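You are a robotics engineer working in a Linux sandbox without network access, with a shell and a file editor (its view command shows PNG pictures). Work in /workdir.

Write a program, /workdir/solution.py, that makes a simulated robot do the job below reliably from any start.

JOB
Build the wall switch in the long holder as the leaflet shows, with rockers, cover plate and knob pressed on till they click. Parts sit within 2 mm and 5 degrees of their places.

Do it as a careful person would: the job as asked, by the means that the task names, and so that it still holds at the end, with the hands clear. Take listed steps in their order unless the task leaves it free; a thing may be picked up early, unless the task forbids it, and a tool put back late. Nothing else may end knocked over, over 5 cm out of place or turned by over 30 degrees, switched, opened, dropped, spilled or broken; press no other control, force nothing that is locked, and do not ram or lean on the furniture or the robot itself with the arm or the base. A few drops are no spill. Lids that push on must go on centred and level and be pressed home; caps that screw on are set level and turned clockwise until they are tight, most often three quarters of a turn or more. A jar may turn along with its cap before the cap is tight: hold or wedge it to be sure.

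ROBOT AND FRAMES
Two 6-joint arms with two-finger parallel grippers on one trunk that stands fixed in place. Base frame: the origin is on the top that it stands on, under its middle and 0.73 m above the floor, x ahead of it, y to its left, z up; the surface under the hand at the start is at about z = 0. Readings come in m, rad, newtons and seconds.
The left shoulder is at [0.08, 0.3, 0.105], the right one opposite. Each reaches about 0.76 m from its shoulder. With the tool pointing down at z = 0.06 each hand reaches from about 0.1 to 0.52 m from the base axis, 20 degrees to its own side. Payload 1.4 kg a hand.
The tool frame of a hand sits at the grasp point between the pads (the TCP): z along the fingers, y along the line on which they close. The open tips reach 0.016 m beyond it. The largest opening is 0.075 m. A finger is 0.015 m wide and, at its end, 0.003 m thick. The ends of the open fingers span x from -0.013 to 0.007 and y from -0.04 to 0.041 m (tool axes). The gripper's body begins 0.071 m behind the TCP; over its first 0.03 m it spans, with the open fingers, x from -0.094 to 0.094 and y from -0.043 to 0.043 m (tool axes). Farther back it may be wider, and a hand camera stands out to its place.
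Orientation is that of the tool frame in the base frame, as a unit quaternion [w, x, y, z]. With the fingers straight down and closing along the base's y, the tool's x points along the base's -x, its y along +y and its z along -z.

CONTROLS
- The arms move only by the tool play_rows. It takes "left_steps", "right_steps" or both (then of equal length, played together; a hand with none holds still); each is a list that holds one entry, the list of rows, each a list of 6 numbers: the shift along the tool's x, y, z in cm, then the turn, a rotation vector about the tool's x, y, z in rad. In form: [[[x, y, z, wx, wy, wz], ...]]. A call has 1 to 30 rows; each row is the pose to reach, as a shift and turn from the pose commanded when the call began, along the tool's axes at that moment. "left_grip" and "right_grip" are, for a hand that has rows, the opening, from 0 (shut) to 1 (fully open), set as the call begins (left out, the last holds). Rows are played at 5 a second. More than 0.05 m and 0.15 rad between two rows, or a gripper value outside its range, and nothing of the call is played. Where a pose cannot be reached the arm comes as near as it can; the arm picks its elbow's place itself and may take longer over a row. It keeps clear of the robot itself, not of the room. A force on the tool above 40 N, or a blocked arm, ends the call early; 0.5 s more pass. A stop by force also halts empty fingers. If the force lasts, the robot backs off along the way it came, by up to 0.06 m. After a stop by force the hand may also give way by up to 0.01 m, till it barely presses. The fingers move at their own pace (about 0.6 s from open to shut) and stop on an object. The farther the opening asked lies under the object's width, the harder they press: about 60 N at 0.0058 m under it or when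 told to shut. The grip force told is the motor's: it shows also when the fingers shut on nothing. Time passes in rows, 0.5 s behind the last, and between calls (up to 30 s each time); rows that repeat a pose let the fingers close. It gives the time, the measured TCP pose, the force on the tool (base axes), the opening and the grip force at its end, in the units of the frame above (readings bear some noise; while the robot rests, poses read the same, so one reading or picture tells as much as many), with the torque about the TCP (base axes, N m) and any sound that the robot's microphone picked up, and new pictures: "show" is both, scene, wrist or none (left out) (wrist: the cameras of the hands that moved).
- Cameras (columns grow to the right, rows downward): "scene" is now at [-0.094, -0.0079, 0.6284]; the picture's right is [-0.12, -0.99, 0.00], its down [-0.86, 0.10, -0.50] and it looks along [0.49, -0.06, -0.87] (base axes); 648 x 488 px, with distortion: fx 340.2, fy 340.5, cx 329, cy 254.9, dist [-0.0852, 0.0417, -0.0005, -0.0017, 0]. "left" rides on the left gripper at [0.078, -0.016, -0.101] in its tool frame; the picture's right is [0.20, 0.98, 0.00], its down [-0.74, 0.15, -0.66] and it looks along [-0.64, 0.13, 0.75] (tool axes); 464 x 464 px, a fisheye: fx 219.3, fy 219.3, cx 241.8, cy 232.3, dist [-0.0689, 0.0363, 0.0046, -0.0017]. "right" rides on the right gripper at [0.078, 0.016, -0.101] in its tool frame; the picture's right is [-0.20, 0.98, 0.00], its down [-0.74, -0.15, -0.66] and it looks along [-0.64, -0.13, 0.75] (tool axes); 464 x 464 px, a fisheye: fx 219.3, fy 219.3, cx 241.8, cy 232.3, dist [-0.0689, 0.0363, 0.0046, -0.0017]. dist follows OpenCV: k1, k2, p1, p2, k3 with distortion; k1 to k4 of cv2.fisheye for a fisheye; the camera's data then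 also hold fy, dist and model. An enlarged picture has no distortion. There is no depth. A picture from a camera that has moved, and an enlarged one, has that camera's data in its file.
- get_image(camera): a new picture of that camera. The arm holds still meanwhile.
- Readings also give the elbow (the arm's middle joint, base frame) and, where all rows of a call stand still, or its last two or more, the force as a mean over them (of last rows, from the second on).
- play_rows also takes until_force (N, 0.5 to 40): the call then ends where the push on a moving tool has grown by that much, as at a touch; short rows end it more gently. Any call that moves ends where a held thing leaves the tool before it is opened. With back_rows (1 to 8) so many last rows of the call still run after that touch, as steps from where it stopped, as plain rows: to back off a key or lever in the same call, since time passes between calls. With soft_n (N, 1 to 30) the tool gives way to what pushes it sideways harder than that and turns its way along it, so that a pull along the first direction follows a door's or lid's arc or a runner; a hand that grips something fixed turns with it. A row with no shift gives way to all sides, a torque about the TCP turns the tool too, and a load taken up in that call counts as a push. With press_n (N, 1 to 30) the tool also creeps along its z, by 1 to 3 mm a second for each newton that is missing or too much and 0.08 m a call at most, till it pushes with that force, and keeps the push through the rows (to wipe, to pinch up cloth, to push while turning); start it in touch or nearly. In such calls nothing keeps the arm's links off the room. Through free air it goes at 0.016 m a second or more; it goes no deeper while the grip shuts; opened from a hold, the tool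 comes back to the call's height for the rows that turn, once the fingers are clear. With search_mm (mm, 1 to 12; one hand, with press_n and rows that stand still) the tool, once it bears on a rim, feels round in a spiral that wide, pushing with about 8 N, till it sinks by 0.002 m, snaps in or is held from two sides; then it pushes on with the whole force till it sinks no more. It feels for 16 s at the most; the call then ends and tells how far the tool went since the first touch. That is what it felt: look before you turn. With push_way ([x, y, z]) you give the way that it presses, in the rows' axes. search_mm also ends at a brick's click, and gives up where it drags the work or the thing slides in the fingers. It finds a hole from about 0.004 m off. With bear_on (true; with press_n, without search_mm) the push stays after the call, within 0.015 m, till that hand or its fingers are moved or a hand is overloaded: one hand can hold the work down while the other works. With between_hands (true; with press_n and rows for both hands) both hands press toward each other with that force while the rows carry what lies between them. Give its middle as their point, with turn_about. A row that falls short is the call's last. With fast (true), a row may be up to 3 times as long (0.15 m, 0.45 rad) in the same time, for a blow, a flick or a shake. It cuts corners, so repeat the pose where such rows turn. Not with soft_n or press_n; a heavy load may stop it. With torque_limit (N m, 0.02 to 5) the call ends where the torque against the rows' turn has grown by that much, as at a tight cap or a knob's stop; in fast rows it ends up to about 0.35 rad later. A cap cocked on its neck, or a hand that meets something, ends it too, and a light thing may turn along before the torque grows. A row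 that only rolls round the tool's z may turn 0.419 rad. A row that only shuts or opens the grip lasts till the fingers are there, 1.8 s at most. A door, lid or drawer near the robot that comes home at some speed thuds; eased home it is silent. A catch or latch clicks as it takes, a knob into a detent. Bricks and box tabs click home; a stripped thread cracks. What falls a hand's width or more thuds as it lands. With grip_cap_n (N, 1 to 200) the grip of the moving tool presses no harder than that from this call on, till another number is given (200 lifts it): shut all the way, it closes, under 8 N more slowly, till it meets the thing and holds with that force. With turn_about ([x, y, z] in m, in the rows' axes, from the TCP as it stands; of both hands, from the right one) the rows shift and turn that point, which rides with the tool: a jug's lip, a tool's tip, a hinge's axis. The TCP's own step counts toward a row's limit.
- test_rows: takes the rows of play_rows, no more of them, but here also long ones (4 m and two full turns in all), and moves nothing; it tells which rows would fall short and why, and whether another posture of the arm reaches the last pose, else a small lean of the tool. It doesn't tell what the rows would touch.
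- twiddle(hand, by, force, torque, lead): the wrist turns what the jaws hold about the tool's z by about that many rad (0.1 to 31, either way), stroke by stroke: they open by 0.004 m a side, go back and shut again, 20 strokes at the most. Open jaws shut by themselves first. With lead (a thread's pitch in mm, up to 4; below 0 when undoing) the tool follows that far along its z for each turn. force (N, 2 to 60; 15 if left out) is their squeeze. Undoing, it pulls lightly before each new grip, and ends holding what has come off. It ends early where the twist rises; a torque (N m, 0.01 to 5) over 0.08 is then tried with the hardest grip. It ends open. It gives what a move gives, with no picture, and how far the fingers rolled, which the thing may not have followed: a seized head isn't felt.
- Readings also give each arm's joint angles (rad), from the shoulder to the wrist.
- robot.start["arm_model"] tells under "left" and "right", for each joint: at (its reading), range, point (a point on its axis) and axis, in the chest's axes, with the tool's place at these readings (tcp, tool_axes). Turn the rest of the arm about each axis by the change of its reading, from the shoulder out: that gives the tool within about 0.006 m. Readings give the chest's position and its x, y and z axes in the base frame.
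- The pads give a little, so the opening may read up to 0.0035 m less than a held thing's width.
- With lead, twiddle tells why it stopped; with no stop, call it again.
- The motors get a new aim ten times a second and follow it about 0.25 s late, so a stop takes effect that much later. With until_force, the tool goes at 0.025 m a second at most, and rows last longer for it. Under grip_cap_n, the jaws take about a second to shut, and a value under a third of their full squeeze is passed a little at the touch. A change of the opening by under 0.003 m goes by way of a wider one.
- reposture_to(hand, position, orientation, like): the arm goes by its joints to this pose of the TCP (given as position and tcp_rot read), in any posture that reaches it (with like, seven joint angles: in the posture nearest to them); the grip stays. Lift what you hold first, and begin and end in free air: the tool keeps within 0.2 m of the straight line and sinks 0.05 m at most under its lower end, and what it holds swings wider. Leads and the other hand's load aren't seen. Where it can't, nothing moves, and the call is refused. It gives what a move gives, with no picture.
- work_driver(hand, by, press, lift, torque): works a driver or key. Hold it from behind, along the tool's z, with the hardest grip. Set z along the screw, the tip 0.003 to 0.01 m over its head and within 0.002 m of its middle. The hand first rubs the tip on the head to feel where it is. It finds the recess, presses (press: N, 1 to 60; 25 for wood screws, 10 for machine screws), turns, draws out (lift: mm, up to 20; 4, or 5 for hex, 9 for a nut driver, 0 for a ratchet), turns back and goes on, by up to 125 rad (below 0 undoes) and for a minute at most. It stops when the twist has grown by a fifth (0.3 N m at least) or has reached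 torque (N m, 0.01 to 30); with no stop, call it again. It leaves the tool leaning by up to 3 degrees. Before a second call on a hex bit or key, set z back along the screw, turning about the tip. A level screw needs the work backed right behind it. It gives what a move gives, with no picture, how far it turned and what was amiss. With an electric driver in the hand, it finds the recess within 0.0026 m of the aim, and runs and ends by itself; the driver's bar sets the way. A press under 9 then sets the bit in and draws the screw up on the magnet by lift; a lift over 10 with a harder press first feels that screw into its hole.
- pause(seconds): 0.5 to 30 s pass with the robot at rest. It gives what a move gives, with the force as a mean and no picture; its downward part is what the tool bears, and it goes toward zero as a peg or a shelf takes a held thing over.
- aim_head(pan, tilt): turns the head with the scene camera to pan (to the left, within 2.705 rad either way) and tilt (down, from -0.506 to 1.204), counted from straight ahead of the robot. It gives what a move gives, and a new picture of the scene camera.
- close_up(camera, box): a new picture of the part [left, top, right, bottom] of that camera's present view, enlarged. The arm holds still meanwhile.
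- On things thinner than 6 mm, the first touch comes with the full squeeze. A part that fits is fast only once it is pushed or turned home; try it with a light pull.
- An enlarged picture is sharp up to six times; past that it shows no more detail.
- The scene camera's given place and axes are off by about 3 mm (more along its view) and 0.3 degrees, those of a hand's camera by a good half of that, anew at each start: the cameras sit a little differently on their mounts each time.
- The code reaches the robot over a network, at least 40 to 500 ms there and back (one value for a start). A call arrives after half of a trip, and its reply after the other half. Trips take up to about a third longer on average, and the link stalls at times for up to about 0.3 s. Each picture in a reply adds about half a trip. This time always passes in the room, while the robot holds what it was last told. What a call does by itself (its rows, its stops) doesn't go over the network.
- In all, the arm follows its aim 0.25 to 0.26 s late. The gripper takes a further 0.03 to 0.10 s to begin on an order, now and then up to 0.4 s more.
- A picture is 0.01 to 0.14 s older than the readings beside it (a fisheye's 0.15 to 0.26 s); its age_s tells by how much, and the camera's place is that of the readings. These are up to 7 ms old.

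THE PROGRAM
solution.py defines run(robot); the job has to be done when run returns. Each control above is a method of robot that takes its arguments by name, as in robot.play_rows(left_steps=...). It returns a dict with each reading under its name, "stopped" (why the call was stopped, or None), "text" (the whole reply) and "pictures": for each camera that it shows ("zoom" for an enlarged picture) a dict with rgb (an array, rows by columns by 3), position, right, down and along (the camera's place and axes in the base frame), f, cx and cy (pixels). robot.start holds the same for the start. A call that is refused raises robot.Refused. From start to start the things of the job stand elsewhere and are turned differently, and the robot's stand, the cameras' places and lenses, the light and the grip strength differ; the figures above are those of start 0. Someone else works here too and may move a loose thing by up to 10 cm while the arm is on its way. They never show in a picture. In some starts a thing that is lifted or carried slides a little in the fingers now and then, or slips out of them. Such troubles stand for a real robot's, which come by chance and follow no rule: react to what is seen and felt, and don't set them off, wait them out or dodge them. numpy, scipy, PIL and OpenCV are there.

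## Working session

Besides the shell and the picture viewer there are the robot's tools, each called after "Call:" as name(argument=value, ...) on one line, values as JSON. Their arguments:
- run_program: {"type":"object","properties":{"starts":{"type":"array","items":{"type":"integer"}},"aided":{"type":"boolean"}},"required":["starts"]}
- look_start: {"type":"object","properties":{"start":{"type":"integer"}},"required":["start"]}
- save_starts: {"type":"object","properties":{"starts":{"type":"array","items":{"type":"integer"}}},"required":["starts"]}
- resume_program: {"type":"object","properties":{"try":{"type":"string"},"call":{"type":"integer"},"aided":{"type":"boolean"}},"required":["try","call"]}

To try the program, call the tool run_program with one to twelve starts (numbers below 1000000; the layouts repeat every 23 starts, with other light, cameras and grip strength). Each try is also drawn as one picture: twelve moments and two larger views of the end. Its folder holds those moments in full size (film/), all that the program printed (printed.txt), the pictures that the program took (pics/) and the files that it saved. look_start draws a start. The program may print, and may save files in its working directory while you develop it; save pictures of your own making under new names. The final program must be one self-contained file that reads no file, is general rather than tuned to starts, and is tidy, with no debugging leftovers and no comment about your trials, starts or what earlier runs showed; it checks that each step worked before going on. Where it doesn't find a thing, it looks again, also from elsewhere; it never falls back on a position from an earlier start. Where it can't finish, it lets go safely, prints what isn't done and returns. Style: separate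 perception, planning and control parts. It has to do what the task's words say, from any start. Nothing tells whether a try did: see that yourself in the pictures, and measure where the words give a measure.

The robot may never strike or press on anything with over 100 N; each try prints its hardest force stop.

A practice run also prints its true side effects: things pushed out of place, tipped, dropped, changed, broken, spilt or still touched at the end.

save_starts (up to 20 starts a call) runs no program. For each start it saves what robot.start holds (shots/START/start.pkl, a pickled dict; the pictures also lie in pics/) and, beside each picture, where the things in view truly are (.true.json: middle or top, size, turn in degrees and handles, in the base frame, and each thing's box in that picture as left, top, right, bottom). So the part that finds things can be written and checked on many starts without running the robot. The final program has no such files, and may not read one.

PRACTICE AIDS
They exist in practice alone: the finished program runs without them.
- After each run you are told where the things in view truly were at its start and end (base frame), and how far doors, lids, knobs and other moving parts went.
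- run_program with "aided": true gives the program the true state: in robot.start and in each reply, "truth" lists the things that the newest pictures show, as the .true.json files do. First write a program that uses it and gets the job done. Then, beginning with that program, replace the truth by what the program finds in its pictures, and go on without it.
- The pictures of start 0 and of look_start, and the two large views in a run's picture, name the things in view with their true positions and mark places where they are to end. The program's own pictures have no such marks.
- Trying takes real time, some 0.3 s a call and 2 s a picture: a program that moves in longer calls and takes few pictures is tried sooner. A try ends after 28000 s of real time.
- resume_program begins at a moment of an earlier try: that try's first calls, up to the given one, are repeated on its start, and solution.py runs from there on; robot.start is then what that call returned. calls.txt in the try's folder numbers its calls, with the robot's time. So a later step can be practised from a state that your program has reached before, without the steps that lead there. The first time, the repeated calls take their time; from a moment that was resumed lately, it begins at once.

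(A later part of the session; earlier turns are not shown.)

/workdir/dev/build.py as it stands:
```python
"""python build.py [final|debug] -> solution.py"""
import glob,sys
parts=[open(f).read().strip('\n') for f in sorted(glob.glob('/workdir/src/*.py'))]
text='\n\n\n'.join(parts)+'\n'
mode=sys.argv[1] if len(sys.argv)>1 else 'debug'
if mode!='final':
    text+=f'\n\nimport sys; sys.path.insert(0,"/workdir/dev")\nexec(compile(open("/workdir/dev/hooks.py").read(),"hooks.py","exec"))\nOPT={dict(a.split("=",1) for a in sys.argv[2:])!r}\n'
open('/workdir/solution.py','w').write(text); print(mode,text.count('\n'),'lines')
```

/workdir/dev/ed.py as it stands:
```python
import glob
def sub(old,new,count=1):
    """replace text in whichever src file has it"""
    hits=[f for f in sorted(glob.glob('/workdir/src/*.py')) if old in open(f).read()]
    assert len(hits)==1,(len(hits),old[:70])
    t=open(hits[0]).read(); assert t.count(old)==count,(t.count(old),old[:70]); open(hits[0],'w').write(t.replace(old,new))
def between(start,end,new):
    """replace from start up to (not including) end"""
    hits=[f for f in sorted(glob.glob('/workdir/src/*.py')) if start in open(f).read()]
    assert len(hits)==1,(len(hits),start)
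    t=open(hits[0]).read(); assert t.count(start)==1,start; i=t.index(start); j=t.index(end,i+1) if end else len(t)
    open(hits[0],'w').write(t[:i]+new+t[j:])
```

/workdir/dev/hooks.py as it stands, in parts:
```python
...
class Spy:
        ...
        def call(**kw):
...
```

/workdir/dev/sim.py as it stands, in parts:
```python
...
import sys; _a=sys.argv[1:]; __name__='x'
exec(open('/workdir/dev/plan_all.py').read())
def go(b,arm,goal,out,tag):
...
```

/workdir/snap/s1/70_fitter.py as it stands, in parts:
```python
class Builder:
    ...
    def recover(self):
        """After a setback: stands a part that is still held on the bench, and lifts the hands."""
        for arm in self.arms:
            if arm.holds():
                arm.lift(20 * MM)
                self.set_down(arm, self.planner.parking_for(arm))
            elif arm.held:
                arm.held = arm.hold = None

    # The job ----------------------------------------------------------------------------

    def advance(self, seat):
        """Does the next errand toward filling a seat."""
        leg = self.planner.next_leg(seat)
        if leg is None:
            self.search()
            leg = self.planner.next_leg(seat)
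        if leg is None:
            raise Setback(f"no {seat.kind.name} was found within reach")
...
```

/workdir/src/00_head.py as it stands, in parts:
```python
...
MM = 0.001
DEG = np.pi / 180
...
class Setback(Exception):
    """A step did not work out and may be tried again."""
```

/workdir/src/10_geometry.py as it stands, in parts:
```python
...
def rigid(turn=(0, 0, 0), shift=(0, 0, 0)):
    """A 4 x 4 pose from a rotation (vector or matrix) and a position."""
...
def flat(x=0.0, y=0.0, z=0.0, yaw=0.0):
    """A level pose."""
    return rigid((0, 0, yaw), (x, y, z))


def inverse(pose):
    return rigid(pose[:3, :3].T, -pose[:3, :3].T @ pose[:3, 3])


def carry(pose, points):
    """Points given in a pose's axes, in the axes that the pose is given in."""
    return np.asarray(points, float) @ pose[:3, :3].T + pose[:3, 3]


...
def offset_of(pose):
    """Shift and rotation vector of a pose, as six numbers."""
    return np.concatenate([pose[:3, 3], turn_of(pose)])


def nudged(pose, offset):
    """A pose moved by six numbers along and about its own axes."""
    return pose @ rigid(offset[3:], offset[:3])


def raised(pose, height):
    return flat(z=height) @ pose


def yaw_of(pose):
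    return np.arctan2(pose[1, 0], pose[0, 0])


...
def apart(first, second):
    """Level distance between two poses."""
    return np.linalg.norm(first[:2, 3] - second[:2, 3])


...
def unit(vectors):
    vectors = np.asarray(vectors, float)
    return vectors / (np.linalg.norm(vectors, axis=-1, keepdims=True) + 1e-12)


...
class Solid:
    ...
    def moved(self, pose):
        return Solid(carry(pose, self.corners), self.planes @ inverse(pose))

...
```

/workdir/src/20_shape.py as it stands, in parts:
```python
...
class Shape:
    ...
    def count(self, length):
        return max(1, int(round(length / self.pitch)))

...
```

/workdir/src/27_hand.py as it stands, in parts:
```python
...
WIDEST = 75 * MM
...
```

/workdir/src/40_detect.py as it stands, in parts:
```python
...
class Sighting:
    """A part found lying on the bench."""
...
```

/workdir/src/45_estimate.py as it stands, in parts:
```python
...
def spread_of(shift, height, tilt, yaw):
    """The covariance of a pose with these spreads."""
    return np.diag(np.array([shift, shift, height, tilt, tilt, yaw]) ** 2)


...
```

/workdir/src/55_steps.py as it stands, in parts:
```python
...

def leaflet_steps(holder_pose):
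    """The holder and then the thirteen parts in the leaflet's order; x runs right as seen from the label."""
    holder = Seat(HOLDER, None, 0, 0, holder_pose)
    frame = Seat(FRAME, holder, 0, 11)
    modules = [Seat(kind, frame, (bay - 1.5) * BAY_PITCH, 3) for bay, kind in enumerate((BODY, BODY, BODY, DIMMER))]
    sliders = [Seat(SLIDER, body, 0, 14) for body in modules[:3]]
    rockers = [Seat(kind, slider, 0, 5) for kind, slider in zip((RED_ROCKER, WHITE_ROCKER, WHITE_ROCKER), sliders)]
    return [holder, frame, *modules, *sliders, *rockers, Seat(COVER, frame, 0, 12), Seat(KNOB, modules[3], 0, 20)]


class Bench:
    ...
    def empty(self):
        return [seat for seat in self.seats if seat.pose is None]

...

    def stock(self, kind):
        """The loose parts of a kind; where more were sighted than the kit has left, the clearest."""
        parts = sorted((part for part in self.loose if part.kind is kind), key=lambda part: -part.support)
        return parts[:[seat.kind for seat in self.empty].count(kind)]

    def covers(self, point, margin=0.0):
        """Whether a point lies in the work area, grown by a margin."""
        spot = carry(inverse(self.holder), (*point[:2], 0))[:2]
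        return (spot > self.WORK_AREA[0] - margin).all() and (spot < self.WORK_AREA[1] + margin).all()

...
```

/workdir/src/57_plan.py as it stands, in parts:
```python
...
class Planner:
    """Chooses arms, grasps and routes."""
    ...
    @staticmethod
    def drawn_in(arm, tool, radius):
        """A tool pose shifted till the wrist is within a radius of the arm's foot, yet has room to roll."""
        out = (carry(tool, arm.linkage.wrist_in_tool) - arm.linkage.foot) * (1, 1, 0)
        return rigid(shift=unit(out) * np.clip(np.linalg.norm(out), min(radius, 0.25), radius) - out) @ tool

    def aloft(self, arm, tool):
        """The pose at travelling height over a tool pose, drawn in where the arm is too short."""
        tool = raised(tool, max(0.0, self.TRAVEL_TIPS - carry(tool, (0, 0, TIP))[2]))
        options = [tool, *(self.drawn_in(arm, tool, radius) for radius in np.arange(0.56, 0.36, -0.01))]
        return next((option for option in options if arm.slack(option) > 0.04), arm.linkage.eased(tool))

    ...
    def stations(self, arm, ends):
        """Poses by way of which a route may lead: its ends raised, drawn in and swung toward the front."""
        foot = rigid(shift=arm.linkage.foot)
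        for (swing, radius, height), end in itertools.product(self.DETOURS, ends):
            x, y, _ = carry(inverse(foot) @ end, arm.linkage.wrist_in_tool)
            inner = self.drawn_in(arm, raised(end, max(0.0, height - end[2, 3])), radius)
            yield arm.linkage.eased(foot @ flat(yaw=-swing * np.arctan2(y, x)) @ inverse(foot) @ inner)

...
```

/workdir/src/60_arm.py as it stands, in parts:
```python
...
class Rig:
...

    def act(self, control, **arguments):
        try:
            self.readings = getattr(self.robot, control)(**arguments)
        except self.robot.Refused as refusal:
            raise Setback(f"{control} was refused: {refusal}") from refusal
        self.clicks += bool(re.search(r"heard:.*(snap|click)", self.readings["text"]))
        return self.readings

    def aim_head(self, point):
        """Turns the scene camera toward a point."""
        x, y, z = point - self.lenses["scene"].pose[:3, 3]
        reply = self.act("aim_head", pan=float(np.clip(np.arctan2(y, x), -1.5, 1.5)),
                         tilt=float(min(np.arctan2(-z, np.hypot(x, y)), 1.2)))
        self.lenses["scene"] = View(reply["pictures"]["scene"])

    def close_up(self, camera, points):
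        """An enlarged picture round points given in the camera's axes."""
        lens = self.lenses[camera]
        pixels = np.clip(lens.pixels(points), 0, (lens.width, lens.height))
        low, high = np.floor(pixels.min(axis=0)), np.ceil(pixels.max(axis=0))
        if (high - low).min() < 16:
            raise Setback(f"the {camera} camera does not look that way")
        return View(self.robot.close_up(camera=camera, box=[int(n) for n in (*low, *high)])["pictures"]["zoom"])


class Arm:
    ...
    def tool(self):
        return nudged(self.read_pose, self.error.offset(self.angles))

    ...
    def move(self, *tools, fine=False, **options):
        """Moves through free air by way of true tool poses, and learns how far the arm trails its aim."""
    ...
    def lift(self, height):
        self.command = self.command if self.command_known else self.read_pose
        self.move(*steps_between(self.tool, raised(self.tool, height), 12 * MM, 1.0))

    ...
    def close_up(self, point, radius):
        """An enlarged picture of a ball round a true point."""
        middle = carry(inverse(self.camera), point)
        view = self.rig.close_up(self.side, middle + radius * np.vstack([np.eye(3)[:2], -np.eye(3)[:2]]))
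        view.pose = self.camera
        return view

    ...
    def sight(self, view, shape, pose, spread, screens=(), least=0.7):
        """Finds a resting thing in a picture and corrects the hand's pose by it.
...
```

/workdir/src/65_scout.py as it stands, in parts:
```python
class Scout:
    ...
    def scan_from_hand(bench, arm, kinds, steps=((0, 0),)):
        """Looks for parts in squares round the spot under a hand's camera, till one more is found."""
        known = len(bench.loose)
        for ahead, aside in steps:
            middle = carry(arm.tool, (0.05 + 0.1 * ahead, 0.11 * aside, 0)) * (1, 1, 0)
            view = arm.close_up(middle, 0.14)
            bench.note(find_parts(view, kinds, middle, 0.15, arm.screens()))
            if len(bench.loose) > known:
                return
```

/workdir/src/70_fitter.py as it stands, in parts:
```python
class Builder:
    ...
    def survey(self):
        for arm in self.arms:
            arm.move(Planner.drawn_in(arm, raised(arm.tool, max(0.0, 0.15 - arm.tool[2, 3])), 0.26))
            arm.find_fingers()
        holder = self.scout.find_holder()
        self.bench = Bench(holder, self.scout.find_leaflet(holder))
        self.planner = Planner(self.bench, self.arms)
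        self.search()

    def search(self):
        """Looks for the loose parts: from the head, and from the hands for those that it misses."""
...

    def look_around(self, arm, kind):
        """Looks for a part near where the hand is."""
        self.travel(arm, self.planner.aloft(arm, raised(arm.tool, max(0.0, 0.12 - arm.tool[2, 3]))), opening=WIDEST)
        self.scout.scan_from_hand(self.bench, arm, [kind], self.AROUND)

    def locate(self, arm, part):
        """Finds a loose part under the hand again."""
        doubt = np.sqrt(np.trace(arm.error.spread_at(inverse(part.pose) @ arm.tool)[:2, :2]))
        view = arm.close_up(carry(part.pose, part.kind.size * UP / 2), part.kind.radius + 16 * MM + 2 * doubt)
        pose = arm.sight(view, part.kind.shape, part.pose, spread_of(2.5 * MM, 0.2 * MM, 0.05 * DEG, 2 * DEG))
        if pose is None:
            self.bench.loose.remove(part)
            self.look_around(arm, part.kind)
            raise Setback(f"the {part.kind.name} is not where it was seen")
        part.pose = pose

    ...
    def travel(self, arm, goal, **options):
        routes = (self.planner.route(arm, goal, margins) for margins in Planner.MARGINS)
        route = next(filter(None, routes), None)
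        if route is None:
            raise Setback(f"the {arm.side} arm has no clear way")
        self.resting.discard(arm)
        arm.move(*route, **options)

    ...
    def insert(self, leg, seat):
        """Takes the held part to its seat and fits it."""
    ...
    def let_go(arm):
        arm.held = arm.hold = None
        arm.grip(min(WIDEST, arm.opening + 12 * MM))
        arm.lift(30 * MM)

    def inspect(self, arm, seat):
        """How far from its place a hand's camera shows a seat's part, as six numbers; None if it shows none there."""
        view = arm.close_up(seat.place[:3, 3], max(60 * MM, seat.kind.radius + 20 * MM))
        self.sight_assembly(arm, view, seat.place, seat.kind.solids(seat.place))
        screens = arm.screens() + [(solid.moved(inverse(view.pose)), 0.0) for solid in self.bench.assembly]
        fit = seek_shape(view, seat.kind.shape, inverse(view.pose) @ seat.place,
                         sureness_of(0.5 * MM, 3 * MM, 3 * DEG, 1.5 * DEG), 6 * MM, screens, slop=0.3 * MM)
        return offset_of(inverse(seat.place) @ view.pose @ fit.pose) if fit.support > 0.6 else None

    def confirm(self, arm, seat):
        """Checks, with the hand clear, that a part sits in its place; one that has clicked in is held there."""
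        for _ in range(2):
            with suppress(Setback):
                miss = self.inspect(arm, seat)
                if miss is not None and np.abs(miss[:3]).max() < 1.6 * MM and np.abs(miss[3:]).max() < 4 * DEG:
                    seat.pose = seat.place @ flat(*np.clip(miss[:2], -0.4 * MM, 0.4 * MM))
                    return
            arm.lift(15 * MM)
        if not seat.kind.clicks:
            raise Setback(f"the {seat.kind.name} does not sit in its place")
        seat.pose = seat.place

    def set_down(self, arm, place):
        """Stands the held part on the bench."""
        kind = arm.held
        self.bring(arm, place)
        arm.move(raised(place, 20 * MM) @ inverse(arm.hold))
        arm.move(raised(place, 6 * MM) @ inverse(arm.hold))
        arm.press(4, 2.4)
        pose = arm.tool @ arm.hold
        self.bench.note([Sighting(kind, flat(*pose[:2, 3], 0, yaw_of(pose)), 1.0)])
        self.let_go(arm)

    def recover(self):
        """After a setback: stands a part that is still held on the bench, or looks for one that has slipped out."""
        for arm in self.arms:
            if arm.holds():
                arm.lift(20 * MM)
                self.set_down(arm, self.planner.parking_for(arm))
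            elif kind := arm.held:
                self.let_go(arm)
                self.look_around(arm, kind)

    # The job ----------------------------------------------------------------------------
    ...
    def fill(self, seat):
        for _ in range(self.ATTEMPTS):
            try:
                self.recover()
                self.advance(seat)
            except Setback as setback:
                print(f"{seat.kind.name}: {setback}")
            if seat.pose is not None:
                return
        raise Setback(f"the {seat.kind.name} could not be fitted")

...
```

```bash
cd /workdir && grep -hE "UNSEEN|does not sit" runs/016*/log.txt | head; cat > /tmp/e.py <<'E'
import sys; sys.path.insert(0,'/workdir/dev')
from ed import *
between('''    def drawn_in(arm, tool, radius):''','''    def aloft(self''','''    def drawn_in(arm, tool, radius, least=0.0):
        """A tool pose shifted till the wrist is within a radius of the arm's foot, and no nearer than the least."""
        out = (carry(tool, arm.linkage.wrist_in_tool) - arm.linkage.foot) * (1, 1, 0)
        return rigid(shift=unit(out) * min(max(np.linalg.norm(out), least), radius) - out) @ tool

''')
sub("inner = self.drawn_in(arm, raised(end, max(0.0, height - end[2, 3])), radius)","inner = self.drawn_in(arm, raised_to(end, height), radius, least=0.25)")
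sub("arm.move(Planner.drawn_in(arm, raised(arm.tool, max(0.0, 0.15 - arm.tool[2, 3])), 0.26))","arm.move(Planner.drawn_in(arm, raised_to(arm.tool, 0.15), 0.26))")
sub("self.planner.aloft(arm, raised(arm.tool, max(0.0, 0.12 - arm.tool[2, 3])))","self.planner.aloft(arm, raised_to(arm.tool, 0.12))")
sub('''def yaw_of(pose):''','''def raised_to(pose, level):
    return raised(pose, max(0.0, level - pose[2, 3]))


def yaw_of(pose):''')
between('''    def act(self, control''','''    def aim_head(self''','''    def call(self, control, **arguments):
        try:
            return getattr(self.robot, control)(**arguments)
        except self.robot.Refused as refusal:
            raise Setback(f"{control} was refused: {refusal}") from refusal

    def act(self, control, **arguments):
        self.readings = self.call(control, **arguments)
        self.clicks += bool(re.search(r"heard:.*(snap|click)", self.readings["text"]))
        return self.readings

''')
sub('''self.robot.close_up(camera=camera, box=''','''self.call("close_up", camera=camera, box=''')
sub('''            except Setback as setback:
                print(f"{seat.kind.name}: {setback}")''','''            except (Setback, ValueError, cv2.error) as setback:
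                print(f"{seat.kind.name}: {setback}")''')
# parts that lie askew on the work
between('''    def stock(self, kind):''','''    def covers(self''','''    def stock(self, kind):
        """The loose parts of a kind to choose from: one that lies on the work, else the clearest sightings."""
        parts = sorted((part for part in self.loose if part.kind is kind), key=lambda part: -part.support)
        return [part for part in parts if part.pose[2, 3] > 5 * MM] or parts[:[s.kind for s in self.empty].count(kind)]

''')
sub('''        pose = arm.sight(view, part.kind.shape, part.pose, spread_of(2.5 * MM, 0.2 * MM, 0.05 * DEG, 2 * DEG))
''','''        screens = [(solid.moved(inverse(arm.camera)), 0.0) for solid in self.bench.assembly]
        pose = arm.sight(view, part.kind.shape, part.pose, spread_of(2.5 * MM, 0.2 * MM, 0.05 * DEG, 2 * DEG), screens)
''')
between('''    def confirm(self, arm, seat):''','''    def set_down(self''','''    def check_seat(self, arm, seat):
        """Looks at a seat from a few heights; how far from its place its part sits, or None if none is seen."""
        misses = []
        for _ in range(3):
            with suppress(Setback):
                misses.append(self.inspect(arm, seat))
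                if is_home(misses[-1]):
                    break
            arm.lift(15 * MM)
        return misses[-1] if misses else None

    def confirm(self, arm, seat):
        """Checks, with the hand clear, that a part has stayed where it was pressed; a click holds it there."""
        miss = self.check_seat(arm, seat)
        if miss is not None and is_home(miss):
            seat.pose = seat.place @ flat(*np.clip(miss[:2], -0.4 * MM, 0.4 * MM))
        elif miss is not None and not seat.kind.clicks:
            self.bench.loose.append(Sighting(seat.kind, nudged(seat.place, miss), 1.0))
            raise Setback(f"the {seat.kind.name} sits askew")
        elif miss is None and self.look_around(arm, seat.kind):
            raise Setback(f"the {seat.kind.name} has come out again")
        else:
            seat.pose = seat.place

''')
sub('''        """How far from its place a hand's camera shows a seat's part, as six numbers; None if it shows none there."""''',
    '''        """How far from its place a hand's camera shows a seat's part, as six numbers."""''')
sub('''        return offset_of(inverse(seat.place) @ view.pose @ fit.pose) if fit.support > 0.6 else None''',
'''        if fit.support < 0.6:
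            raise Setback(f"no {seat.kind.name} is seen in its place")
        return offset_of(inverse(seat.place) @ view.pose @ fit.pose)''')
sub('''def leaflet_steps(holder_pose):''','''def is_home(miss):
    """Whether a part that is six numbers off its place counts as sitting in it."""
    return np.abs(miss[:3]).max() < 1.6 * MM and np.abs(miss[3:]).max() < 4 * DEG


def leaflet_steps(holder_pose):''')
between('''    def look_around(self''','''    def locate(self''','''    def look_around(self, arm, kind):
        """Looks for a part near where the hand is; whether one more was found."""
        self.travel(arm, self.planner.aloft(arm, raised_to(arm.tool, 0.12)), opening=WIDEST)
        return self.scout.scan_from_hand(self.bench, arm, [kind], self.AROUND)

''')
sub('''        """Looks for parts in squares round the spot under a hand's camera, till one more is found."""''','''        """Looks for parts in squares round the spot under a hand's camera; whether one more was found."""''')
sub('''            if len(bench.loose) > known:
                return''','''            if len(bench.loose) > known:
                return True
        return False''')
sub('''            elif kind := arm.held:
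                self.let_go(arm)
                self.look_around(arm, kind)
''','''            elif arm.held:
                self.let_go(arm)
                self.find_fallen(arm, self.bench.empty[0])

    def find_fallen(self, arm, seat):
        """Looks for a part that has slipped out: on its seat if the hand was over that, else on the bench."""
        miss = self.check_seat(arm, seat) if apart(arm.tool, seat.place) < 30 * MM else None
        if miss is None:
            self.look_around(arm, seat.kind)
        else:
            self.bench.loose.append(Sighting(seat.kind, nudged(seat.place, miss), 1.0))
''')
E
python /tmp/e.py && python dev/build.py debug && python dev/sim.py 0 2 12
```

```text
debug 1967 lines
2 9s restl-15 | r module@544,-181 t180 ln-0 o56 c4.9 RELAY[260.  20.   0.] | r slider@169,-280 t180 ln-0 o44 c7.2 RELAY[260.  20.  30.] | fetch r m15 n26 room[ 3. 30. 35.] 0s | bring r m15 n13 room[ 3. 30. 36.] 0s | r rocker@614,-282 t90 ln32 o39 c8.3 RELAY[280.  20.  60.]
12 24s restl-60 | r  frame@9,-191 t0 ln-12 o70 c7.2 RELAY[ 240. -360.  180.] | fetch r m5 n20 room[19.  7. 72.] 7s | bring r m5 n26 room[19.  7. 53.] 6s | r h body@605,-208 t85 ln21 o38 c10.7 RELAY[300. -40. 120.] | r module@144,-254 t90 ln-22 o38 c7.8 RELAY[300. -60.  60.] | fetch r m15 n18 room[-2. 22. 48.] 0s | bring r m15 n10 room[-2. 22. 38.] 0s
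```

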